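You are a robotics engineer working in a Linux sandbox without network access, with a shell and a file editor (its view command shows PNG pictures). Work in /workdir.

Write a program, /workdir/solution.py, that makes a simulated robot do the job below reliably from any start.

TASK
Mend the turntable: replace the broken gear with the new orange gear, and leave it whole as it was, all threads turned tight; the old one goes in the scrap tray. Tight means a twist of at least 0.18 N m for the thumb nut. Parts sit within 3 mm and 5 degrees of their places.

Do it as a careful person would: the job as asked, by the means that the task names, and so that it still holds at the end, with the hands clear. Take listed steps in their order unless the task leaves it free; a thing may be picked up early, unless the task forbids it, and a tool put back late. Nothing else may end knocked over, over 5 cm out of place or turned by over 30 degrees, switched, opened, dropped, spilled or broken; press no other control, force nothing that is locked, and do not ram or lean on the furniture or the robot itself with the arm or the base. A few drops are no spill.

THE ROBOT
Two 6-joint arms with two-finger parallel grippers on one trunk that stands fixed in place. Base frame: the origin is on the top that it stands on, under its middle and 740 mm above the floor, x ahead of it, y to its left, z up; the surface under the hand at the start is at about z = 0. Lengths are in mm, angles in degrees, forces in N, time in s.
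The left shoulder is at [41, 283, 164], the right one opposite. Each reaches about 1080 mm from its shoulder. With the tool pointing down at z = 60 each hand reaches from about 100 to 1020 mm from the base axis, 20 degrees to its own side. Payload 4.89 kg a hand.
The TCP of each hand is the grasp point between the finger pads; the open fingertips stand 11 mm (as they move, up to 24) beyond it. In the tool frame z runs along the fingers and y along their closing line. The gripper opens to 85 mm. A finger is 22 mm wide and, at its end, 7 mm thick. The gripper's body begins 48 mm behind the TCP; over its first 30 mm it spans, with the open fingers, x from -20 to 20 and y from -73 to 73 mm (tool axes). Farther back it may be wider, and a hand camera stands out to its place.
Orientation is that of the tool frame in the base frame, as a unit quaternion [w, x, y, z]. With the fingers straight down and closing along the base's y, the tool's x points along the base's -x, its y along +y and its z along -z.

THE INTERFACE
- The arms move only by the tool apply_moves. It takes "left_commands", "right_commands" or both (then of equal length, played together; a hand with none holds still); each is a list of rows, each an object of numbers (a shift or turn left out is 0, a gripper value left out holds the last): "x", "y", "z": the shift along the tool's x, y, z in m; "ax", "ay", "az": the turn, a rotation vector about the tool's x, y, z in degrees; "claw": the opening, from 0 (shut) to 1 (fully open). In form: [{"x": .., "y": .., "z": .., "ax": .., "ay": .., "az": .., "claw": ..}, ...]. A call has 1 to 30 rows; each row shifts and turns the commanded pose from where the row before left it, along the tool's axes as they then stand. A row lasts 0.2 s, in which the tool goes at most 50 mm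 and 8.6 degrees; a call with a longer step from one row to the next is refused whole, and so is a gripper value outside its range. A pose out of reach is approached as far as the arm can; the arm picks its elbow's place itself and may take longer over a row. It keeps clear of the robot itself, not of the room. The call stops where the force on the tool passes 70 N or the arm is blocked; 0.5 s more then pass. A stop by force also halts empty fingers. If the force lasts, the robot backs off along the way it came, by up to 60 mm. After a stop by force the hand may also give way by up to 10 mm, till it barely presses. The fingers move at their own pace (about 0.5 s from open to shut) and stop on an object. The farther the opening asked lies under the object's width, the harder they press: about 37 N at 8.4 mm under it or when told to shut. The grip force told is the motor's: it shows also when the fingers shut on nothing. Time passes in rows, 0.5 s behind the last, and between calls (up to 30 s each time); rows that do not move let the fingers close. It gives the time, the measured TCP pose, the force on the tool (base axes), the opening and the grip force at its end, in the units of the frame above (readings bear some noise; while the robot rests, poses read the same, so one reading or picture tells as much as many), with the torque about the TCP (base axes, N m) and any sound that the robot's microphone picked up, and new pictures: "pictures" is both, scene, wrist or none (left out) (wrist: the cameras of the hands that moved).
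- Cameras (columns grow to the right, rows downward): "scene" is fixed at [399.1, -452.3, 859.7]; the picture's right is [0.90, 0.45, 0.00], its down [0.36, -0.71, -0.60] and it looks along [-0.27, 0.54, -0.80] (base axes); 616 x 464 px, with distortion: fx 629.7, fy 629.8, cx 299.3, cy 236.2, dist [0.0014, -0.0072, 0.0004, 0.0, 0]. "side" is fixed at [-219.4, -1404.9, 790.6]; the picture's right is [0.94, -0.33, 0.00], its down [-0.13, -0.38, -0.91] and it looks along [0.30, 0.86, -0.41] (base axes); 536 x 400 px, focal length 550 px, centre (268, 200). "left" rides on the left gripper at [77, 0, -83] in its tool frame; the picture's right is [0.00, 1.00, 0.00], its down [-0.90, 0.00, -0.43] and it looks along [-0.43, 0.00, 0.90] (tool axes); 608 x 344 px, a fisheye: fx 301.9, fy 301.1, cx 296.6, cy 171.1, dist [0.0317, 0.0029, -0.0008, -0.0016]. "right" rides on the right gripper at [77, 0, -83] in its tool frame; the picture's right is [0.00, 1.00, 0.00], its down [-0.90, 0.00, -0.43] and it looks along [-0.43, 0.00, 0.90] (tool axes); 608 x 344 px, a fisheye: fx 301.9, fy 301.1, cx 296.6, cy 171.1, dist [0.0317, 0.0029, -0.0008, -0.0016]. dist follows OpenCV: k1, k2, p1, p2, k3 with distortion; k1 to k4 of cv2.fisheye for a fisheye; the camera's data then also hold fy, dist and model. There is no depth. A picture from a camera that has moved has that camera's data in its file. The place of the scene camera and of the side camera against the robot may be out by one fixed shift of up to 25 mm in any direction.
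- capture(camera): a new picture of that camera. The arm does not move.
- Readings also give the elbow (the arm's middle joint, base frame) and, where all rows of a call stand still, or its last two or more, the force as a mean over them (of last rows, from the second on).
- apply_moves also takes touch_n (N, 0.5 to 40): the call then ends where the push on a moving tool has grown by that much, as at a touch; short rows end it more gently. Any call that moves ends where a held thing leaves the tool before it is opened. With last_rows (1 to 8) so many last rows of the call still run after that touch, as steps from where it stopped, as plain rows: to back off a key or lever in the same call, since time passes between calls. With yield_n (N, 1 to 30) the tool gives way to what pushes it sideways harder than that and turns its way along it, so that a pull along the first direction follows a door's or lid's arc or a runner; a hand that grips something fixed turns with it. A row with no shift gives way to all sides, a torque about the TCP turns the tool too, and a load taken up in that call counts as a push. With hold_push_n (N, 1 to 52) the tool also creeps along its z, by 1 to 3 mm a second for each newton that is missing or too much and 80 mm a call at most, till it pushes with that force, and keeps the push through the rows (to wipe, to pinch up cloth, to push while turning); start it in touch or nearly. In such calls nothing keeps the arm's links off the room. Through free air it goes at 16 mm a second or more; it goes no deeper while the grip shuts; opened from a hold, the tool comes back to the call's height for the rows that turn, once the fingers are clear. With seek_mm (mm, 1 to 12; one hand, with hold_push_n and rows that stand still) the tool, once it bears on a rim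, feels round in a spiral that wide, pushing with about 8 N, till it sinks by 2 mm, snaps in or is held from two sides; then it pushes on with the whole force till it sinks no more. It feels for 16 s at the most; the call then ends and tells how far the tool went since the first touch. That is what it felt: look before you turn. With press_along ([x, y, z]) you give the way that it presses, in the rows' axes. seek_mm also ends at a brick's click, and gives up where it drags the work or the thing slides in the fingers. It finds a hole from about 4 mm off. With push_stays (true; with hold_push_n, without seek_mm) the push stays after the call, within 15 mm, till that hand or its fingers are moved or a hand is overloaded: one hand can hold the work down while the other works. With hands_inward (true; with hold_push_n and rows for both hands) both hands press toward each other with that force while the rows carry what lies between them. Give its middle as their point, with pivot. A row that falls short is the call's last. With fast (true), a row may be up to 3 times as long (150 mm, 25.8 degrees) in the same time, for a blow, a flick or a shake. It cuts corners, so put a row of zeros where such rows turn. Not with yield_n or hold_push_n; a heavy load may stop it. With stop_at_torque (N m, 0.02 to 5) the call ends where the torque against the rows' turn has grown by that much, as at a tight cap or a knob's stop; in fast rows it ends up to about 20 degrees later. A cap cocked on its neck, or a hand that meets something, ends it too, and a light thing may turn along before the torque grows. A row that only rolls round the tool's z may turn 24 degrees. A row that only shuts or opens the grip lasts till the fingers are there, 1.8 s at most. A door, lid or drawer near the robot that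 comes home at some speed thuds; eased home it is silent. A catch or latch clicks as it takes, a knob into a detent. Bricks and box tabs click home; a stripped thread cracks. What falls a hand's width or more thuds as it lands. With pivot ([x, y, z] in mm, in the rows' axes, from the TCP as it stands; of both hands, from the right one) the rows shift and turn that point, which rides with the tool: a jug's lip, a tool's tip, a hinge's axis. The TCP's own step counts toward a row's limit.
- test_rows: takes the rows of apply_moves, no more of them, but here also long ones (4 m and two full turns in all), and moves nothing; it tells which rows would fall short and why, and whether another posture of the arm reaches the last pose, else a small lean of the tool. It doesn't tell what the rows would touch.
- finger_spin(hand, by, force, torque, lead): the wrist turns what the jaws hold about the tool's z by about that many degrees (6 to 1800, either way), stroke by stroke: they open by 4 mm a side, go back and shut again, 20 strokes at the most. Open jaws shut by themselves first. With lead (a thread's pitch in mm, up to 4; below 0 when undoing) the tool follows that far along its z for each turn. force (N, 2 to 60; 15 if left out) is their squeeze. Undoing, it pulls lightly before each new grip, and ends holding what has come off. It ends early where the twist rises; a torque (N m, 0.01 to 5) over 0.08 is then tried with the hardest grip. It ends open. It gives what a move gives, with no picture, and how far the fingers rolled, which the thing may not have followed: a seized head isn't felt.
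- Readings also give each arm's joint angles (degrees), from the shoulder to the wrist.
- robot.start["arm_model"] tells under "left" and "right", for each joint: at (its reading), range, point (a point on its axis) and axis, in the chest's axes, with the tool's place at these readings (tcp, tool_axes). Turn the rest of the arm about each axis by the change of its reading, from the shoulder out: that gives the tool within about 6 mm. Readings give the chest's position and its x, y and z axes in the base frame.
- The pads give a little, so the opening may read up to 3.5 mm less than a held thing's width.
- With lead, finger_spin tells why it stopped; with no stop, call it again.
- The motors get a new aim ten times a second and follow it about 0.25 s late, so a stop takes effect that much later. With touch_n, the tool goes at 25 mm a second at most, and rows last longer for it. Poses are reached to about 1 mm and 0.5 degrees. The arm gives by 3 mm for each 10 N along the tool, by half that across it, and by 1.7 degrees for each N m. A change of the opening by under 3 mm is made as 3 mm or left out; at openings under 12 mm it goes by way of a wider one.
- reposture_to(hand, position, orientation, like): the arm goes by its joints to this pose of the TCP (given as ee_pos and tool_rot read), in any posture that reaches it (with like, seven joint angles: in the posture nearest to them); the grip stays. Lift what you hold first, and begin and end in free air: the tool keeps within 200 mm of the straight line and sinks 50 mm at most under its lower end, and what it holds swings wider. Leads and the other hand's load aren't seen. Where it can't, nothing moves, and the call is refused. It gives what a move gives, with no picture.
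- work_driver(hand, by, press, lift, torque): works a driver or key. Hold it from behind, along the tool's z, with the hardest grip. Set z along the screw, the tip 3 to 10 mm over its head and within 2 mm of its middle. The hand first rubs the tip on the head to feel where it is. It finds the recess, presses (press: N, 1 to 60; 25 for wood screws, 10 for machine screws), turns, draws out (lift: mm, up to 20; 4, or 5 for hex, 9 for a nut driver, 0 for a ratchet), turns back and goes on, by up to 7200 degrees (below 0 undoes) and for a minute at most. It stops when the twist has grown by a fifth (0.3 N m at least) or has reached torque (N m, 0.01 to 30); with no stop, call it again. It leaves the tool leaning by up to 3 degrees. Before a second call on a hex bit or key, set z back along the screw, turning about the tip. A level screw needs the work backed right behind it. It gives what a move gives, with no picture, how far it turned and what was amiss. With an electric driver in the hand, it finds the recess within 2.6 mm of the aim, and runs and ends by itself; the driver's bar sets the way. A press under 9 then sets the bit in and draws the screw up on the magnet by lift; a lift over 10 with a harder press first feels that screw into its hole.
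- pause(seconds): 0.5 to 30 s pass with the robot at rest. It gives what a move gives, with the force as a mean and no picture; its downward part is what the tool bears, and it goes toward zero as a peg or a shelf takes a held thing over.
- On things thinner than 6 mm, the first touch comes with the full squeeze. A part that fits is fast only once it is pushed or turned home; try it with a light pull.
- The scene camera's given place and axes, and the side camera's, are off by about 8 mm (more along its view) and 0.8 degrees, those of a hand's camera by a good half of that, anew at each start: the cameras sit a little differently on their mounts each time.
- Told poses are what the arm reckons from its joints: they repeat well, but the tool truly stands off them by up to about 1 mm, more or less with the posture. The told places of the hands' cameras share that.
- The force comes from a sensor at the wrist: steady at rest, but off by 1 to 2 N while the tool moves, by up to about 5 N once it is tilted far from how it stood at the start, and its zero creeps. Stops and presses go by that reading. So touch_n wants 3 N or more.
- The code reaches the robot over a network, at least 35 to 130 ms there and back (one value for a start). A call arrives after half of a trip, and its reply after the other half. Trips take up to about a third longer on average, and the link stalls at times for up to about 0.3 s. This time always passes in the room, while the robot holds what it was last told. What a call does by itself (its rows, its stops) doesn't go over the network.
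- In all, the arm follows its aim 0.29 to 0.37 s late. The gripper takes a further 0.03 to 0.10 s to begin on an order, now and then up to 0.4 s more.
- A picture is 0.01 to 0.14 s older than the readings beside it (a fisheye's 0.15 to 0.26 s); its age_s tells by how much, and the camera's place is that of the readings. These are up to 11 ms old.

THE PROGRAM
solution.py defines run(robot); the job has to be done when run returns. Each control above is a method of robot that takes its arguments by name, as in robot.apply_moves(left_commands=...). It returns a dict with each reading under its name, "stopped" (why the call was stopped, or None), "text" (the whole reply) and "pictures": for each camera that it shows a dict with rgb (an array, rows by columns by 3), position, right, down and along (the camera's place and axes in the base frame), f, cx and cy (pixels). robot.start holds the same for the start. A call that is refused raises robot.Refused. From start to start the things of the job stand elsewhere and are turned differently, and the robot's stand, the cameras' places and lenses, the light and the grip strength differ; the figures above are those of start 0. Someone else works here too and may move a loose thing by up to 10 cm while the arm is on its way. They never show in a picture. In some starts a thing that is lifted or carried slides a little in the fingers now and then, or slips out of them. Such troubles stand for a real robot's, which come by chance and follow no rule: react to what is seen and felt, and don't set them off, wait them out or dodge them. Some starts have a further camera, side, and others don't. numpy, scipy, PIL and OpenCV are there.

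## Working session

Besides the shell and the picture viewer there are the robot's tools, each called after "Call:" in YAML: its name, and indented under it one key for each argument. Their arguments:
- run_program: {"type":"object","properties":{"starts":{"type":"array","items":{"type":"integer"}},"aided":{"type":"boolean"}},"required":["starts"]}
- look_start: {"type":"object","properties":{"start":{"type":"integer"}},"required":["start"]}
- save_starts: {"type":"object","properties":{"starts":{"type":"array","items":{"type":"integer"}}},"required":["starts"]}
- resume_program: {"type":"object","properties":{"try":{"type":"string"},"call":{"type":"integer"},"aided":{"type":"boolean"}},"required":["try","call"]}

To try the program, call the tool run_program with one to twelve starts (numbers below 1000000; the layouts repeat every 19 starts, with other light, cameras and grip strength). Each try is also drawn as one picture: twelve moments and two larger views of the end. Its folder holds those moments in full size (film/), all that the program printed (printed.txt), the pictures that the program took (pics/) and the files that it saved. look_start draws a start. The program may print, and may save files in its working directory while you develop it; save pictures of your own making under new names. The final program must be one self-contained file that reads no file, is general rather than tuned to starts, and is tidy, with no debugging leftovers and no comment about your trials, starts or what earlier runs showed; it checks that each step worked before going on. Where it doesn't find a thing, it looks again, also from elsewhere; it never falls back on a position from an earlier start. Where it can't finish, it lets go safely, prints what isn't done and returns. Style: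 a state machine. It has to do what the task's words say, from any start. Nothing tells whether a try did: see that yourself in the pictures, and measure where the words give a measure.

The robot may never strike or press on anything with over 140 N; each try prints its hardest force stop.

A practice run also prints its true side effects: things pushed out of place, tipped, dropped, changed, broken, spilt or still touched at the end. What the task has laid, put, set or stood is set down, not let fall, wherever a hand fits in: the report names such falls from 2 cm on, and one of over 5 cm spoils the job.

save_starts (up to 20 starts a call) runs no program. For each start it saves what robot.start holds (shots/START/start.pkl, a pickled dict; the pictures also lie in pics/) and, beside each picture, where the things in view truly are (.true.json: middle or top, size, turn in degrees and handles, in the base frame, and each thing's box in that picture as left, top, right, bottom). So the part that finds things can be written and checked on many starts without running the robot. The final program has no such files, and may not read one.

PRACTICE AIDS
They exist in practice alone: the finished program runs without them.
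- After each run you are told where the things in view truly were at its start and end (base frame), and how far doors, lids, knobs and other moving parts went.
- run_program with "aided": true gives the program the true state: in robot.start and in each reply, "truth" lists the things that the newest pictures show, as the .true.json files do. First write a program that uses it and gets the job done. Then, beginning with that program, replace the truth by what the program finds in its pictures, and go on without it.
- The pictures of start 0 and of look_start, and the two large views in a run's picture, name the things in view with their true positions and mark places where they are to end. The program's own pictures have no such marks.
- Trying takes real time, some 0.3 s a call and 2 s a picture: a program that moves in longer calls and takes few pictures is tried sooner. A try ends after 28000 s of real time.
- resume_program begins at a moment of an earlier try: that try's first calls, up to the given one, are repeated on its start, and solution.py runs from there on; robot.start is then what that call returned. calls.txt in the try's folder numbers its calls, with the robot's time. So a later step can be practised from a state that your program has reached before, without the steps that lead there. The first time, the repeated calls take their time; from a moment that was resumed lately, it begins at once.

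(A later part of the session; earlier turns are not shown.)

```bash
cd /workdir/dev; cat p3_job.py | sed -n 1,470p
```

```text
# ---------------------------------------------------------------- getting about

SURVEY_Z, LOOK_Z = 380.0, 160.0
CARRY_GAP, EMPTY_GAP = 32.0, 60.0
SURVEY_STATIONS = (((230, -20), 0), ((230, 230), 0), ((330, -260), 0), ((400, 100), 0), ((250, 200), 150),
                   ((300, -150), 150), ((330, 230), 60))
SPARE_OPENING = 18.0


@dataclass
class Grip:
    """Where the TCP stands and how the tool is turned to take a part, and the part's width there."""
    point: np.ndarray
    yaw: float
    lean: np.ndarray
    width: float


class Bench:
    """What is known of the things on the table, and how the hands get about over them."""

    def __init__(self, robot):
        self.right, self.left = Arm(robot, 'right'), Arm(robot, 'left')
        self.table = Table()
        self.housing = self.tray = None
        self.platter, self.bridge = make_platter(), make_bridge()
        self.near_nut, self.far_nut = self.nuts = make_nut('near nut', -STUD_U), make_nut('far nut', STUD_U)
        self.old_gear, self.new_gear = make_gear('broken gear', 'grey'), make_gear('new gear', 'orange')
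        self.parts = [self.platter, *self.nuts, self.bridge, self.old_gear, self.new_gear]

    def seat(self, part, yaw=0.0):
        return self.housing.carry(Pose.level(part.seat, yaw))

    def is_seated(self, part):
        return part.pose is not None and apart(part.pose.p, self.seat(part).p) < 3 and part.pose.p[2] > PLATE_Z - 3

    def is_in_tray(self, point):
        return self.tray is not None and np.all(np.abs(self.tray.local(point)) < (42, 32, 30))

    def heights(self, *ignored):
        lying = [p for p in self.parts if p.pose is not None and p not in (self.right.part, self.left.part, *ignored)]
        return self.table.heights(self.housing, self.tray, lying)

    @staticmethod
    def load_balls(part, tool):
        return np.column_stack([tool.carry(part.held).at(part.points), np.zeros(len(part.points))])

    def floors(self, arm, way, opening):
        """The lowest heights at which the hand and its load clear everything along a level way."""
        heights, floors = self.heights(), []
        for place, yaw, lean in way:
            balls, gap = arm.balls(at_height(place, 0), yaw, lean, opening), EMPTY_GAP
            if arm.part is not None:
                tool = Pose(at_height(place, 0), arm.axes(yaw, lean))
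                balls, gap = np.vstack([balls, self.load_balls(arm.part, tool)]), CARRY_GAP
            floors.append(max(self.table.lift_needed(heights, balls, 13.0), gap - min(balls[:, 2] - balls[:, 3])))
        return np.minimum(floors, SURVEY_Z)

    def travel(self, arm, point, yaw, lean=NO_LEAN, opening=None, settle=0):
        """Go to a point over whatever is in the way. A part is carried no higher than need be."""
        way = arm.way(point, yaw, lean)
        floors = ndimage.maximum_filter1d(self.floors(arm, way, max(arm.opening, opening or 0)), 3)
        direct = np.linspace(arm.place[2], point[2], len(way))
        if arm.part is not None:
            direct[1:-1] = 0
        steps = np.arange(len(way))
        levels = np.max(np.maximum(floors, direct) - 38.0 * np.abs(steps[:, None] - steps), axis=1)
        if levels[0] > arm.place[2] + 1:
            arm.rise(levels[0])
        path = [(at_height(place, z), yaw, lean) for (place, yaw, lean), z in zip(way[1:], levels[1:])]
        if levels[-1] > point[2] + 1:
            arm.glide(path, opening)
            arm.move(point, yaw, lean, settle=settle)
        else:
            arm.glide(path, opening, settle)

    def park_left(self):
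        if apart(self.left.place, self.left.folded(PARKED_PLANE)) > 20:
            self.right.rise(max(self.right.place[2], SURVEY_Z), opening=OPEN)
            self.left.swing(PARKED_PLANE)

    def look(self, point, yaw):
        arm = self.right
        point = arm.within_reach(np.array(point, float))
        self.travel(arm, point, arm.allowed(point, yaw, near=yaw), opening=OPEN, settle=3)
        return arm.view()

    def look_at(self, target, yaw, z=LOOK_Z, ahead=40):
        """Look at a place with the TCP about this far ahead of it, from where the hand has room."""
        arm, heights = self.right, self.heights()
        points = [arm.within_reach(at_height(target + heading(yaw) * shift, z + up))
                  for up in (0, 140) for shift in (ahead, 0, -ahead)]
        roomy = (point for point in points if self.table.clearance(heights, arm.balls(point, yaw, NO_LEAN, OPEN)) > 15)
        return self.look(next(roomy, points[-1]), yaw)

    def survey(self, station):
        view = self.look(at_height(station[0], SURVEY_Z), station[1])
        if self.housing is not None:
            self.table.note(view, self.housing)
        return view

    def along_bridge(self):
        return self.right.allowed(self.housing.p, self.housing.yaw, 180, near=self.right.plane(self.housing.p))

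    @staticmethod
    def top_grip(part, pose, yaw):
        return Grip(pose.p + UP * (part.tip + fingertip(part.width)), yaw, NO_LEAN, part.width)

    def room(self, arm, heights, grip):
        """How far the open hand stays from other things at this grip; far below zero if it is out of reach."""
        if not arm.reaches(grip.point, grip.yaw, grip.lean):
            return -100.0
        return self.table.clearance(heights, arm.balls(grip.point, grip.yaw, grip.lean, grip.width + SPARE_OPENING))

    def best_grip(self, arm, part):
        """The grip from above that leaves the hand most room at an upright part."""
        point, heights = part.pose.p, self.heights(part)
        liked = arm.allowed(point, self.housing.yaw, 180, near=arm.plane(point))
        if part is self.bridge:
            yaws = [arm.allowed(point, part.pose.yaw + liked - self.housing.yaw, near=liked)]
        else:
            yaws = [y for y in liked + np.arange(-180, 181, 15) if abs(y - arm.plane(point)) < WRIST_TWIST]
        return max((self.top_grip(part, part.pose, yaw) for yaw in yaws),
                   key=lambda grip: min(self.room(arm, heights, grip), 20) - 0.02 * abs(grip.yaw - liked))


# ---------------------------------------------------------------- finding things

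class Finder(Bench):
    """Finds and measures things with the right hand's camera."""

    def measure_housing(self):
        """Fit the top plate's outline in two pictures from opposite sides. Returns the pictures."""
        arm, housing = self.right, self.housing
        across = arm.allowed(housing.p, housing.yaw - 90, 180, near=0)
        views = [self.look_at(housing.p, yaw, 172.0)
                 for yaw in sorted((across, across + 180), key=lambda yaw: abs(yaw - arm.yaw))]
        for span, swing, cell in ((4, 2, 1.0), (20, 12, 1.5), (110, 36, 2.5)):
            start = sweep(views[0], PLATE_OUTLINE, housing, span, np.arange(-swing, swing + 1, cell), cell)
            pose, share = fit_outline(views, PLATE_OUTLINE, start, LEVEL, UP)
            if share > 0.5:
                for part in filter(self.is_seated, self.parts):
                    part.pose = pose.carry(housing.relative(part.pose))
                self.housing = pose
                return views if apart(pose.p, housing.p) < 25 else self.measure_housing()
        raise Stuck('the housing is not where it was')

    def measure_hex(self):
        """The pose of the hexagon on top of the teal gear's shaft."""
        views = self.measure_housing()
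        start = self.housing.carry(Pose.level((SHAFT_U, 0, SHAFT_Z)))
        start = sweep(views[0], HEX_OUTLINE, start, 1.5, np.arange(-30, 30, 5), 0.5)
        pose, share = fit_outline(views, HEX_OUTLINE, start, LEVEL, UP, (1.2, 0.8))
        if share < 0.4:
            raise Stuck('the top of the shaft does not show')
        return pose

    def measure_mesh(self):
        """The yaw, against the housing, at which a gear on the pin meshes with its two neighbours."""
        housing = self.housing
        view = self.look_at(housing.at((PIN_U, -25, 0)), housing.yaw - 90, 150.0)
        offsets = []
        for u, teeth, radii, colour, facing in ((PINION_U, PINION_TEETH, (13, 15.5), 'brass', 0),
                                                (SHAFT_U, TEAL_TEETH, (23.7, 26), 'teal', 180)):
            tooth, clarity = tooth_phase(view, housing.at((u, 0, TEETH_Z)), teeth, radii, colour)
            if clarity > 0.2:
                gap = wrap(tooth + 180 / teeth - housing.yaw - facing, 360 / teeth)
                offsets.append(np.exp(-1j * math.radians(gap * teeth)))
        return math.degrees(np.angle(sum(offsets))) / GEAR_TEETH

    def seen_height(self, part):
        """How far above its seat a part is seen. If it doesn't show there, it has gone astray."""
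        views = self.measure_housing()
        seat = self.seat(part)
        fits = [fit_outline(views, part.outline, Pose(seat.p + UP * z, seat.R), np.eye(3)) for z in (0, 3, 6, 12)]
        part.pose, share = max(fits, key=lambda fit: fit[1])
        if share < 0.33 or not self.is_seated(part):
            raise lost(part, 'does not show in its place')
        return part.pose.p[2] - seat.p[2]

    def search(self, spot, last):
        """Look over the whole table for a thing; of several, take the one nearest to its last place."""
        for station in sorted(SURVEY_STATIONS, key=lambda s: 0 if last is None else apart(s[0], last.p)):
            view = self.survey(station)
            found = spot(view, view.tool.p[:2], 520)
            if found:
                return min(found, key=lambda pose: 0 if last is None else apart(pose.p, last.p))
        return None

    def spotter(self, part):
        """A function that lists the places in a picture where this part may lie."""
        others = [p.pose for p in self.parts if p is not part and p.pose is not None and p.colour == part.colour]

        def spot(view, middle, span):
            return [pose for pose in spot_part(view, part, middle, span)
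                    if all(apart(pose.p, other.p) > 20 for other in others)
                    and np.any(np.abs(self.housing.local(pose.p)[:2]) > PLATE_HALF)]
        return spot

    def locate(self, part):
        """Find an upright part on the mat exactly, from close above."""
        spot = self.spotter(part)
        part.pose = part.pose or self.search(spot, None)
        if part.pose is None:
            raise Stuck(f'the {part.name} was not found')
        for attempt in range(4):
            last = part.pose
            yaw = self.best_grip(self.right, part).yaw - 90 * (part is self.bridge)
            view = self.look_at(last.p, yaw + 180 * (attempt == 2), LOOK_Z + 30 * (attempt % 2))
            rough = spot(view, last.p[:2], 200)
            exact = [pose for pose, share in (refine_part(view, part, p) for p in (*rough, last)) if share > 0.45]
            pose = min(exact or rough, key=lambda pose: apart(pose.p, last.p), default=None) or self.search(spot, last)
            if pose is None:
                break
            if part is self.platter:
                pose = Pose.level(pose.p, last.yaw + wrap(pose.yaw - last.yaw, 30))
            elif part is self.new_gear:
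                pose = Pose.level(pose.p, tooth_phase(view, pose.p + UP * 9, GEAR_TEETH, (19, 22), 'orange')[0])
            part.pose = pose
            if exact and apart(pose.p, last.p) < 15:
                return
        raise lost(part, 'does not lie as it was left')

    def locate_tray(self):
        """Find the tray exactly. Returns the picture."""
        for _ in range(4):
            if self.tray is not None:
                offset = self.tray.p - self.right.base
                view = self.look_at(self.tray.p, bearing(offset) + 180 * (np.linalg.norm(offset) < 260), 220.0)
                for pose in spot_tray(view, self.tray.p[:2], 220):
                    start = sweep(view, TRAY_OUTLINE, pose, 6, np.arange(-4, 4.5, 2), 1.5)
                    self.tray = fit_outline([view], TRAY_OUTLINE, start, LEVEL, UP)[0]
                    return view
            self.tray = self.search(spot_tray, self.tray) or self.tray
        raise Stuck('the scrap tray was not found')

    def lookalikes(self, part):
        """The known solids whose colour may be taken for this part's."""
        colours = ('grey', 'black') if part.colour in ('grey', 'black') else (part.colour,)
        solids = [p.pose.at(solid) for p in self.parts for solid in p.solids
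                  if p is not part and p.colour in colours and p.pose is not None]
        built_in = {'brass': [cylinder(17.0, PLATE_Z, TEETH_Z, PINION_U)],
                    'grey': [block(PLATE_HALF, 0, PLATE_Z), *(cylinder(6.0, PLATE_Z, STUD_Z, u)
                                                              for u in (-STUD_U, PIN_U, STUD_U))]}
        return solids + [self.housing.at(solid) for solid in built_in.get(part.colour, [])]

    def stray_pose(self, views, part, near):
        """The pose of a part in pictures from several sides, by its bore or else by its silhouettes; or None."""
        if part.underside is not None:
            taken = [p.pose.at(UP * p.height) for p in self.parts if p is not part and p.pose is not None]
            bores = [bore for bore in find_bores(views, part.colour)
                     if apart(bore, near) < 300 and all(np.linalg.norm(bore - other) > 8 for other in taken)]
            for bore in bores[:6]:
                pose, share = fit_at_bore(views, part, bore)
                if share > 0.55:
                    return pose
        grid, fixtures = self.table.grid, self.table.heights(None, None, [])
        supports = self.heights(part) * (fixtures == 0)
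        silhouettes = [Silhouette(view, part, self.lookalikes(part)) for view in views]
        for middle in carve(silhouettes, part, near, lambda points: grid.read(fixtures, points) == 0):
            pose, share = fit_silhouettes(silhouettes, part, middle)
            if share > 0.45:
                pose = fit_face(views, part, pose) if part.underside is None else pose
                points = pose.at(part.points)
                if points[:, 2].min() < grid.read(supports, points).max() + 12:
                    return pose
        return None

    def likely_places(self, part):
        """Where to look for a stray part: where it was last, where a survey shows its like, then everywhere."""
        last = part.pose
        yield last.at(part.waist)
        seen = self.search(self.spotter(part), last)
        if seen is not None:
            yield seen.p
        yield from sorted((at_height(spot, 0) for spot, _ in SURVEY_STATIONS[:4]), key=lambda spot: apart(spot, last.p))

    def locate_stray(self, part):
        """Find a part however it lies."""
        for near in self.likely_places(part):
            for _ in range(2):
                plane = self.right.plane(near)
                yaws = sorted(plane + np.array([-135, -45, 45, 135]), reverse=bool(self.right.yaw > plane))
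                pose = self.stray_pose([self.look_at(near, yaw, 200.0, -60) for yaw in yaws], part, near)
                if pose is None:
                    break
                if apart(pose.at(part.waist), near) < 70:
                    part.pose = pose if part is self.bridge else Pose(pose.p, leaning(pose.R[:, 2], part.pose.yaw))
                    return
                near = pose.at(part.waist)
        raise Stuck(f'the {part.name} was not found')


# ---------------------------------------------------------------- handling parts

SEATED_WITHIN = 1.5
RIGHT_REACH = 845.0
PITCHES = np.arange(-25.0, 66.0, 5.0)
ALONG_BRIDGE = 0, -45, 45, -85, 85
TIGHTEN_TO = 0.26


class Handler(Finder):
    """Grips, carries, sets down, puts in and screws on parts."""

    def close_on(self, arm, part, grip):
        """Come at a part along the fingers and shut them on it."""
        part.missed.append(grip)
        tool = Pose(grip.point, arm.axes(grip.yaw, grip.lean))
        before = tool.at((0, 0, tool.local(part.pose.at(part.points))[:, 2].min() - fingertip(grip.width) - 12))
        self.travel(arm, before, grip.yaw, grip.lean, min(grip.width + SPARE_OPENING, OPEN))
        arm.hover(before, grip.yaw, grip.lean)
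        arm.move(grip.point, lean=grip.lean, touch_n=6)
        if np.linalg.norm(arm.tool.p - grip.point) > (7.5 if part.astray else 3.0):
            raise Stuck(f'the fingers did not get down beside the {part.name}')
        arm.grip(0, settle=2)
        if abs(arm.opening - grip.width + 1) > 4.5:
            raise Stuck(f'the fingers missed the {part.name}')
        part.missed.clear()
        held = arm.tool.relative(part.pose)
        across = held.at(part.points)[:, 1]
        part.held = Pose(held.p - [0, (across.min() + across.max()) / 2, 0], held.R)
        arm.part, arm.gripped = part, arm.opening

    def gauge(self, arm):
        """See how the held part sits in the fingers: first whether it has slid down, then where it is.

        The camera sees it at a slant, so a small shift aside is only partly believed.
        """
        part, view, tool = arm.part, arm.view(), arm.tool
        pose = tool.carry(part.held)

        def fit(start, shifts):
            if part is self.platter:
                found, count = fit_dots(view, start, shifts, UP)
                return found, count / 12
            return fit_outline([view], part.outline, start, shifts, UP if part is self.bridge else ())

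        free, _ = max((fit(Pose(pose.p - UP * z, pose.R), np.eye(3)) for z in (0, 3, 6, 9)), key=lambda f: f[1])
        seen, share = fit(free if free.p[2] < pose.p[2] - 1.3 else pose, LEVEL)
        if share < 0.5 or part is self.bridge and not shows_shaft_hole(view, seen):
            raise Stuck(f'the {part.name} has shifted in the fingers')
        belief = 0.3 if apart(seen.p, pose.p) < 2.0 else 1.0
        part.held = tool.relative(Pose(at_height(pose.p + belief * (seen.p - pose.p), seen.p[2]), seen.R))

    @staticmethod
    def tool_pose(arm, pose):
        """The place, yaw and lean of the tool that put the held part at this pose."""
        held = arm.part.held
        axes = pose.R @ held.R.T
        place = pose.p - axes @ held.p
        yaw, lean = arm.yaw_and_lean(axes)
        return place, arm.allowed(place, yaw), lean if np.linalg.norm(lean) > 1.0 else NO_LEAN

    @staticmethod
    def let_go(arm):
        """Open the fingers and draw them up, clear of the part."""
        part, arm.part = arm.part, None
        part.pose = arm.tool.carry(part.held)
        arm.grip(arm.opening + 14)
        arm.rise(arm.place[2] + part.height + 10)

    def set_down(self, arm, pose):
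        part = arm.part
        place, yaw, lean = self.tool_pose(arm, pose)
        self.travel(arm, place + UP * 25, yaw, lean)
        arm.move(place - UP * 8, lean=lean, touch_n=3.5)
        if arm.tool.p[2] > place[2] + 12:
            raise Stuck(f'the {part.name} met something on its way down')
        self.let_go(arm)
        part.pose = Pose(at_height(part.pose.p, pose.p[2]), pose.R)

    def free_places(self, arm, part):
        """Level poses on bare mat with room for the part and for the hand, the best first."""
        table, heights = self.table, self.heights(part)
        room = table.free_room(heights)
        points = table.points[::3, ::3].reshape(-1, 3)
        points = np.array([p for p in points[points[:, 0] < table.far_edge() - 160]
                           if all(310 < apart(p, a.base) < 740 for a in (arm, self.right))])
        spine, girth = (np.linspace(-90, 90, 9), 22) if part is self.bridge else ([0], part.radius)
        options = []
        for swing in ((0, -30, 30, -60, -90) if part is self.bridge else (0,)):
            along = np.outer(spine, heading(self.housing.yaw + swing))
            margins = table.grid.read(room, points[:, None] + along).min(1) - girth
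            costs = np.linalg.norm(points - self.housing.p, axis=1) + abs(swing) + 5 * np.maximum(40 - margins, 0)
            options += [(costs[i], self.housing.yaw + swing, points[i]) for i in np.nonzero(margins > 12)[0]]
        for _, yaw, point in sorted(options, key=lambda option: option[0]):
            pose = Pose.level(point, yaw)
            grip = self.top_grip(part, pose, arm.allowed(point, yaw, 180, near=arm.plane(point)))
            if self.room(arm, heights, grip) > 15:
                yield pose
        raise Stuck(f'there is no room for the {part.name}')

    def parking_place(self, arm, part):
        """A free place that a fresh picture shows to be free."""
        place = next(self.free_places(arm, part))
        for _ in range(4):
            self.table.note(self.look_at(place.p, 0.0, 240.0), self.housing)
            place, last = next(self.free_places(arm, part)), place
            if apart(place.p, last.p) < 40:
                break
        return place

    def righted(self, arm):
        """The held part's axes when the hand leans to bring it nearest to upright. A bridge on edge is tipped."""
        part = arm.part
        rolls, sag = ((0, -35, 35), 1) if part is self.bridge else ((0,), 0)
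        options = [arm.axes(0, np.array([roll, pitch, 0])) @ part.held.R
                   for roll, pitch in product(rolls, sorted(PITCHES, key=abs))]
        return max(options, key=lambda axes: round(axes[2, 2] - sag * abs(axes[2, 0]), 3))

    def lay_aside(self, arm):
        """Set the held part on bare mat, as near to upright as can be."""
        part, heights, righted = arm.part, self.heights(), self.righted(arm)
        for place in self.free_places(arm, part):
            plane = arm.plane(place.p)
            along = arm.allowed(place.p, place.yaw, 180, near=plane)
            for yaw in (along,) if part is self.bridge else (plane - 45, plane + 45):
                axes = turn(UP * yaw) @ righted
                pose = Pose(at_height(place.p - axes @ part.waist, -(part.points @ axes[2]).min()), axes)
                if self.room(arm, heights, Grip(*self.tool_pose(arm, pose), arm.opening)) > 20:
                    self.set_down(arm, pose)
                    return

    def withdraw(self, arm):
        """Draw the held part straight up, off whatever it sits on or between."""
        part = arm.part
        top = arm.place[2] + self.table.lift_needed(self.heights(), self.load_balls(part, arm.tool), 5.0)
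        for _ in range(5):
            if top < arm.place[2] + 1 or not arm.rise(top, step=5.0, touch_n=10):
                return
            arm.move(at_height(arm.tool.p, arm.place[2] - 2), lean=arm.lean)
        self.let_go(arm)
        raise Stuck(f'the {part.name} does not come off')

    def lift_out(self, part):
        if part in self.nuts:
            self.unscrew(part)
        else:
            self.close_on(self.right, part, self.top_grip(part, part.pose, self.along_bridge()))
        self.withdraw(self.right)

    def hand_for(self, part):
        return self.right if apart(part.pose.p, self.right.base) < RIGHT_REACH else self.left

    def fetch(self, part):
        """Take a part from the mat with the right hand. One that lies too far off or hemmed in is moved first."""
        arm = self.right
        self.locate(part)
        for _ in range(2):
            if not self.lies_well(part):
                self.move_to_mat(part)
                self.locate(part)
        self.close_on(arm, part, self.best_grip(arm, part))
        if part is self.bridge and not shows_shaft_hole(arm.view(), part.pose):
            self.let_go(arm)
            raise Stuck('the bridge no longer lies where it was seen')
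        arm.rise(arm.place[2] + CARRY_GAP, step=16.0)

    def grips_from_top(self, arm, part):
        """Grips on a part whose top shows: the fingertips' place, the tool's axes, the width and a cost."""
        pose = part.pose
        ways = (product((0, 180), (0,), ALONG_BRIDGE) if part is self.bridge
                else product(range(0, 360, 15), (0, -20, 20, 40), (0,)))
        for spin, pitch, along in ways:
            axes = pose.R @ arm.pitched(spin, pitch)
            tips = pose.at((along, 0, part.tip + 1 + FINGER_HALF * math.sin(math.radians(abs(pitch)))))
            yield tips, axes, part.width, abs(pitch) / 10 + abs(along) / 30 + 4 * abs(axes[2, 1])
```

```bash
cd /workdir/dev; cat p3_job.py | sed -n 470,877p
```

```text
            yield tips, axes, part.width, abs(pitch) / 10 + abs(along) / 30 + 4 * abs(axes[2, 1])

    def grips_across(self, arm, part):
        """The same for a part that has tipped over. A hand that leans back can turn it up by leaning forward."""
        pose, points = part.pose, part.pose.at(part.points)
        spins = range(0, 360, 15 if pose.tilt > 165 else 90 if abs(pose.tilt - 90) < 15 else 180)
        ways = product((90, 270), (0,), ALONG_BRIDGE) if part is self.bridge else product(spins, (-25, 0, 25), (0,))
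        for spin, pitch, along in ways:
            waist = pose.at(part.waist + [along, 0, 0])
            axes = arm.pitched(bearing(pose.R[:, 2]) + 180 + spin, pitch)
            depth = waist[2] - points[:, 2].min() - 1.5 - FINGER_HALF * abs(axes[2, 0])
            cost = (pitch + 25) / 15 + abs(along) / 30 + 4 * (spin != 0 and pose.tilt <= 165)
            yield waist + axes[:, 2] * min(depth, 6.0), axes, np.ptp(points @ axes[:, 1]), cost

    def stray_grip(self, arm, part):
        """The best grip with room on a part however it lies, or None. Those that have just failed count for less."""
        heights, options = self.heights(part), []
        grips = self.grips_from_top if part.pose.tilt < 50 or part is self.platter else self.grips_across
        for tips, axes, width, cost in grips(arm, part):
            if width > OPEN - 10 or axes[2, 2] > -0.5:
                continue
            point = tips - axes[:, 2] * fingertip(width)
            yaw, lean = arm.yaw_and_lean(axes)
            twist = wrap(yaw - arm.plane(point))
            grip = Grip(point, arm.plane(point) + twist, lean, width)
            above_mat = min(z - radius for *_, z, radius in arm.balls(point, yaw, lean, width)) > 0.5
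            room = self.room(arm, heights, grip)
            if above_mat and room > -6 and abs(twist) < WRIST_TWIST - 0.6 * np.linalg.norm(lean):
                misses = sum(abs(wrap(yaw - old.yaw, 180)) < 20 and apart(point, old.point) < 25 for old in part.missed)
                options.append((min(room, 6) - cost - 0.004 * abs(twist) - 6 * misses, grip))
        return max(options, key=lambda option: option[0], default=(0, None))[1]

    def lies_well(self, part):
        if part is self.old_gear and self.is_in_tray(part.pose.at(part.waist)):
            return True
        if part.pose.tilt > 10 or part.pose.p[2] > 2.5 or self.hand_for(part) is not self.right or part.missed[1:]:
            return False
        part.pose = Pose.level(at_height(part.pose.p, 0), part.pose.yaw)
        return self.room(self.right, self.heights(part), self.best_grip(self.right, part)) > 6

    def drag_clear(self, arm, part):
        """Press the shut fingertips on a part that lies hemmed in on the mat and drag it toward more room."""
        points, room = part.pose.at(part.points), self.table.free_room(self.heights(part))
        away = max(map(heading, range(0, 360, 15)),
                   key=lambda way: sum(self.table.grid.read(room, points + way * far).min() for far in (15, 30, 50)))
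        point = at_height(part.pose.at(part.waist) + away * 8, points[:, 2].max() + fingertip(0))
        self.travel(arm, point + UP * 70, arm.allowed(point, bearing(away) + 180), opening=0)
        arm.rise(point[2] - 8, touch_n=4)
        arm.follow(arm.between(arm.aim, (arm.place + away * 50, arm.yaw, NO_LEAN), 5.0), hold_push_n=5)
        arm.rise(LOOK_Z)
        part.missed.clear()

    def move_to_mat(self, part):
        """Bring a part one step nearer to lying upright on bare mat, within the right hand's reach."""
        arm = self.hand_for(part)
        if arm is self.left:
            self.travel(self.right, at_height(SURVEY_STATIONS[2][0], SURVEY_Z), 0.0)
            arm.swing(arm.plane(part.pose.p))
        grip = self.stray_grip(arm, part)
        if part in self.nuts and self.is_seated(part):
            self.measure_housing()
            self.lift_out(part)
        elif (grip is None or len(part.missed) > 2) and part.pose.at(part.points)[:, 2].max() < PLATE_Z:
            self.drag_clear(arm, part)
        elif grip is None:
            raise Stuck(f'the {part.name} cannot be gripped')
        else:
            self.close_on(arm, part, grip)
            arm.move(arm.place - arm.tool.R[:, 2] * 16, lean=arm.lean, touch_n=10)
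            self.withdraw(arm)
        if arm.part is not None:
            self.lay_aside(arm)
        self.park_left()

    def recover(self, part):
        """Get back a part wherever and however it lies, and leave it upright on the mat."""
        part.astray = True
        for _ in range(6):
            self.locate_stray(part)
            if self.lies_well(part):
                part.astray = False
                return
            self.move_to_mat(part)
        raise Stuck(f'the {part.name} does not come to lie upright')

    def feel_over_shaft(self):
        """Lower the bridge to just over the studs. A push on the shaft's shoulder would tip it in the fingers."""
        arm = self.right
        start, yaw, lean = arm.aim
        drop = arm.tool.carry(self.bridge.held).p[2] - STUD_Z - 3
        for shift in (1.2, -1.2, 0.0):
            if not arm.rise(start[2] - drop, step=4.0, touch_n=6):
                return
            arm.hover(start + self.housing.R[:, 0] * shift, yaw, lean)
        raise Stuck('the bridge does not go over the shaft')

    def insert(self, seat, entry, wiggle):
        """Lower the held part onto its seat; what it goes over begins at the entry height.

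        Returns how far above the seat it came to rest.
        """
        arm, part = self.right, self.right.part

        def short():
            return arm.tool.carry(part.held).p[2] - seat.p[2]

        above = UP * (entry - seat.p[2] + 5)
        place, yaw, lean = self.tool_pose(arm, seat)
        self.travel(arm, place + above + UP * 8, yaw, lean, settle=3)
        self.gauge(arm)
        place, yaw, lean = self.tool_pose(arm, seat)
        arm.move(place + above + UP * 2, yaw, lean)
        arm.hover(place + above, yaw, lean)
        if part is self.bridge:
            self.feel_over_shaft()
        for attempt in range(6):
            arm.rise(place[2] - 4, step=4.0, touch_n=6)
            if short() < SEATED_WITHIN:
                return short()
            if attempt % 2 == 0:
                arm.follow([arm.aim] * 3, hold_push_n=9, seek_mm=1.5 + attempt / 2)
                arm.adopt()
            else:
                swings = wiggle * np.sin(np.arange(1, 17) * math.pi / 8)
                arm.follow([(arm.place, arm.yaw + swing, arm.lean) for swing in swings], hold_push_n=6)
            if short() < SEATED_WITHIN:
                return short()
        raise Stuck(f'the {part.name} does not go home')

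    def stroke_ends(self):
        plane = self.right.plane(self.right.place)
        return plane - WRIST_TWIST, plane + WRIST_TWIST

    def regrip(self, nut, yaw):
        """Let go of a nut on its stud, turn back and take it again."""
        arm = self.right
        arm.part = None
        arm.move(at_height(self.seat(nut).p, arm.tool.p[2]), opening=nut.width + 9)
        arm.roll(yaw)
        arm.grip(0, settle=1)
        arm.part = nut
        arm.check_hold()

    def unscrew(self, nut):
        """Undo a nut, stroke by stroke, until a light pull lifts it."""
        arm = self.right
        self.close_on(arm, nut, self.top_grip(nut, nut.pose, arm.plane(nut.pose.p) - WRIST_TWIST))
        first, last = self.stroke_ends()
        for _ in range(14):
            arm.roll(last, THREAD_PITCH * (last - first) / 360)
            z = arm.tool.p[2]
            if arm.tool.carry(nut.held).p[2] > self.seat(nut).p[2] + 4.2 and not arm.rise(z + 5, step=2.0, touch_n=4):
                arm.roll(self.along_bridge())
                return
            self.regrip(nut, first)
        self.let_go(arm)
        raise Stuck(f'the {nut.name} does not come off')

    def screw_down(self, nut):
        """Run a nut down its stud and tighten it in small steps. Returns the twist that two readings reached."""
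        arm, slack, twists = self.right, self.right.twist, [0.0, 0.0]
        self.close_on(arm, nut, self.top_grip(nut, nut.pose, arm.plane(nut.pose.p) + WRIST_TWIST))
        last, first = self.stroke_ends()
        for _ in range(20):
            swing = 23.9 if arm.tool.carry(nut.held).p[2] > self.seat(nut).p[2] + 2.0 else 11.0
            if arm.roll(last, -THREAD_PITCH * (arm.yaw - last) / 360, swing, stop_at_torque=0.08):
                idle = 0
                while arm.yaw - 3 > last and idle < 10 and sorted(twists)[-2] < TIGHTEN_TO:
                    arm.roll(arm.yaw - 3, swing=1.5, settle=2)
                    twists.append(arm.twist - slack)
                    idle = idle + 1 if twists[-1] < 0.08 else 0
            if sorted(twists)[-2] >= TIGHTEN_TO:
                break
            if arm.yaw - 3 <= last:
                self.regrip(nut, first)
        self.let_go(arm)
        return sorted(twists)[-2]


# ---------------------------------------------------------------- the job

TRIES = 8


class Job(Handler):
    """The state machine. Each state does one step and checks it; after a setback it is entered again."""

    def __init__(self, robot):
        super().__init__(robot)
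        self.state = 'find the turntable'
        self.platter_yaw = self.hex_yaw = 0.0

    def states(self):
        """Each state's name, with what it does and the state that follows it."""
        steps = [
            ('find the turntable', self.find_turntable),
            ('map the table', self.map_table),
            ('take off the platter', self.take_off_platter),
            ('take off the near nut', lambda: self.take_off(self.near_nut)),
            ('take off the far nut', lambda: self.take_off(self.far_nut)),
            ('take off the bridge', lambda: self.take_off(self.bridge)),
            ('scrap the broken gear', self.scrap_old_gear),
            ('fit the new gear', self.fit_new_gear),
            ('fit the bridge', self.fit_bridge),
            ('fit the far nut', lambda: self.fit_nut(self.far_nut)),
            ('fit the near nut', lambda: self.fit_nut(self.near_nut)),
            ('fit the platter', self.fit_platter),
        ]
        following = [name for name, _ in steps[1:]] + ['done']
        return {name: (step, after) for (name, step), after in zip(steps, following)}

    def run(self):
        states, setbacks = self.states(), 0
        while self.state != 'done' and setbacks < TRIES:
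            step, after = states[self.state]
            try:
                self.put_in_order()
                step()
                self.state, setbacks = after, 0
            except (Stuck, ValueError) as trouble:  # a fit with nothing to work on raises ValueError
                setbacks += 1
                print(f'{self.state}: {trouble}')
        if self.state != 'done':
            print('not done:', ', '.join(list(states)[list(states).index(self.state):]))
        for arm in (self.right, self.left):
            self.stand_clear(arm)

    def put_in_order(self):
        """Free both hands, park the left arm and get back any part that has gone astray."""
        for arm in (self.right, self.left):
            self.free_hand(arm)
            arm.raise_elbow()
        self.park_left()
        for part in self.parts:
            if part.astray or len(part.missed) > 1:
                self.recover(part)

    def free_hand(self, arm):
        if arm.part is not None:
            self.withdraw(arm)
            self.lay_aside(arm)
        elif arm.place[2] < LOOK_Z - 15:
            arm.grip(min(max(arm.opening + 14, 40.0), OPEN))
            arm.move(arm.place - arm.tool.R[:, 2] * 20, lean=arm.lean, touch_n=10)
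            arm.move(at_height(arm.place, LOOK_Z))

    def put_down_here(self, arm):
        if arm.part is not None:
            arm.rise(10.0, touch_n=4)
            self.let_go(arm)

    def stand_clear(self, arm):
        """End with an empty hand, high over the table. What can't be laid aside is put down where it is."""
        for way_out in (self.free_hand, self.put_down_here):
            try:
                way_out(arm)
                arm.rise(max(arm.place[2], 300.0), opening=OPEN)
                return
            except Stuck as trouble:
                print(trouble)

    def find_turntable(self):
        """Find the platter, calibrate the right hand's camera on its dots and see how the turntable stands."""
        z = self.platter.seat[2]
        for station in SURVEY_STATIONS:
            first = self.survey(station)
            rough = sight_platter(first, z)
            if rough is not None:
                break
        else:
            raise Stuck('the turntable was not found')
        views = [first] + [self.look(at_height(rough.p + [x, y, 0], height), yaw) for x, y, height, yaw in (
            (0, 0, 190, -80), (20, -70, 175, 0), (20, 70, 175, 0), (50, 0, 175, 90), (-50, -20, 260, 90),
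            (0, 0, 175, 180))]
        result = calibrate(views, z)
        if result is None:
            raise Stuck('the camera could not be calibrated on the platter')
        self.right.mount, platter = result
        ring = Grid(platter.p[:2], 150, 2.0).at(86.0)
        blue = [ring[is_colour(view.colours(ring), 'blue') & view.shows(ring)] for view in views[1:]]
        blue = np.concatenate(blue) - platter.p
        blue = blue[np.abs(np.hypot(blue[:, 0], blue[:, 1]) - 100) < 18]
        if len(blue) < 100:
            raise Stuck('the bridge does not show')
        yaw = bearing(-np.median(blue, axis=0))
        self.housing = Pose.level(at_height(platter.p - heading(yaw) * SHAFT_U, 0), yaw)
        for part in (*self.nuts, self.bridge, self.old_gear):
            part.pose = self.seat(part)
        self.platter.pose = platter

    def map_table(self):
        for station in SURVEY_STATIONS[:4]:
            view = self.survey(station)
            middle = view.tool.p[:2]
            self.tray = self.tray or next(iter(spot_tray(view, middle, 520)), None)
            gears = self.spotter(self.new_gear)(view, middle, 520)
            self.new_gear.pose = self.new_gear.pose or next(iter(gears), None)

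    def take_off_platter(self):
        platter = self.platter
        if self.is_seated(platter):
            place = self.parking_place(self.right, platter)
            pose = spot_platter(self.look(at_height(platter.pose.p, 180), self.along_bridge()), platter.seat[2])
            if pose is None:
                raise lost(platter, 'is not on the turntable')
            platter.pose = Pose.level(pose.p, platter.pose.yaw + wrap(pose.yaw - platter.pose.yaw, 30))
            self.housing = Pose(at_height(pose.p - self.housing.R[:, 0] * SHAFT_U, 0), self.housing.R)
            for part in (*self.nuts, self.bridge, self.old_gear):
                part.pose = self.seat(part)
            self.platter_yaw = platter.pose.yaw
            self.lift_out(platter)
            self.set_down(self.right, Pose.level(place.p, platter.pose.yaw))
        self.hex_yaw = self.measure_hex().yaw

    def take_off(self, part):
        if self.is_seated(part):
            place = self.parking_place(self.right, part)
            self.measure_housing()
            self.lift_out(part)
            yaw = place.yaw if part is self.bridge else self.right.tool.carry(part.held).yaw
            self.set_down(self.right, Pose.level(place.p, yaw))

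    def scrap_old_gear(self):
        gear = self.old_gear
        self.locate_tray()
        if self.is_in_tray(gear.pose.at(gear.waist)):
            return
        if self.is_seated(gear):
            self.measure_housing()
            self.lift_out(gear)
        else:
            self.fetch(gear)
        self.set_down(self.right, self.pose_in_tray(gear))
        view = self.locate_tray()
        if not any(self.is_in_tray(pose.p) for pose in spot_part(view, gear, self.tray.p[:2], 120)):
            raise lost(gear, 'is not in the tray')

    def pose_in_tray(self, gear):
        """How the held gear is to stand in the tray. Close to the arm's base, the hand has to lean out."""
        offset = self.tray.p - self.right.base
        lean = np.clip((275 - np.linalg.norm(offset)) / 4, 0, 25)
        return Pose(self.tray.p + UP * (TRAY_FLOOR + gear.radius * math.sin(math.radians(lean))),
                    turn(heading(bearing(offset) + 90) * lean) @ gear.pose.R)

    def fit_new_gear(self):
        arm, gear = self.right, self.new_gear
        if not self.is_seated(gear):
            self.measure_housing()
            seat = self.seat(gear, self.measure_mesh())
            self.fetch(gear)
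            in_line = arm.tool.carry(gear.held).yaw + self.along_bridge() - arm.true_yaw
            self.insert(Pose.level(seat.p, in_line + wrap(seat.yaw - in_line, 360 / GEAR_TEETH)), PIN_Z, 13.0)
            self.let_go(arm)
            gear.pose = seat
        views = self.measure_housing()
        web = gear.pose.at(circle(14.5, 12.0)[None, :, :3])
        if min(is_colour(view.colours(web), gear.colour).mean() for view in views) < 0.7:
            raise lost(gear, 'is not on its pin')

    def fit_bridge(self):
        bridge = self.bridge
        if not self.is_seated(bridge):
            self.measure_housing()
            self.fetch(bridge)
            self.insert(self.seat(bridge), SHAFT_Z, 1.0)
            self.let_go(self.right)
            bridge.pose = self.seat(bridge)
        if abs(self.seen_height(bridge)) > 2.0:
            raise lost(bridge, 'is not down on its posts')

    def fit_nut(self, nut):
        arm = self.right
        if not self.is_seated(nut):
            self.measure_housing()
            self.fetch(nut)
            start = self.seat(nut).p + UP * THREAD_START
            yaw = arm.tool.carry(nut.held).yaw + arm.plane(start) + WRIST_TWIST - arm.true_yaw
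            if self.insert(Pose.level(start, yaw), STUD_Z, 5.0) < -3.6:
                raise lost(nut, 'does not catch the thread')
            arm.roll(self.stroke_ends()[0], -THREAD_PITCH, stop_at_torque=0.12, settle=2)
            self.let_go(arm)
        self.seen_height(nut)
        if self.screw_down(nut) < TIGHTEN_TO or all(self.seen_height(nut) > SEATED_WITHIN for _ in range(2)):
            raise lost(nut, 'did not come tight')

    def fit_platter(self):
        arm, platter = self.right, self.platter
        if not self.is_seated(platter):
            hexagon = self.measure_hex()
            self.fetch(platter)
            yaw = self.platter_yaw + wrap(hexagon.yaw - self.hex_yaw, 60)
            try:
                self.insert(Pose.level(at_height(hexagon.p, platter.seat[2]), yaw), SHAFT_Z, 8.0)
            except Stuck:
                self.platter_yaw += 30  # the dots repeat twice as often as the hexagon
                raise
            turned = wrap(arm.tool.carry(platter.held).yaw - self.platter_yaw, 60)
            if abs(turned) > 2:
                arm.roll(arm.yaw - turned, swing=2.0, settle=2, stop_at_torque=0.15)
            self.let_go(arm)
        view = self.look(at_height(platter.pose.p, 180), self.along_bridge())
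        platter.pose, count = fit_dots(view, Pose.level(self.seat(platter).p, platter.pose.yaw), np.eye(3), np.eye(3))
        if count < 12 or np.linalg.norm(platter.pose.p - self.seat(platter).p) > 2.5 or platter.pose.tilt > 3:
            raise lost(platter, 'is not in its seat')


def run(robot):
    Job(robot).run()
```

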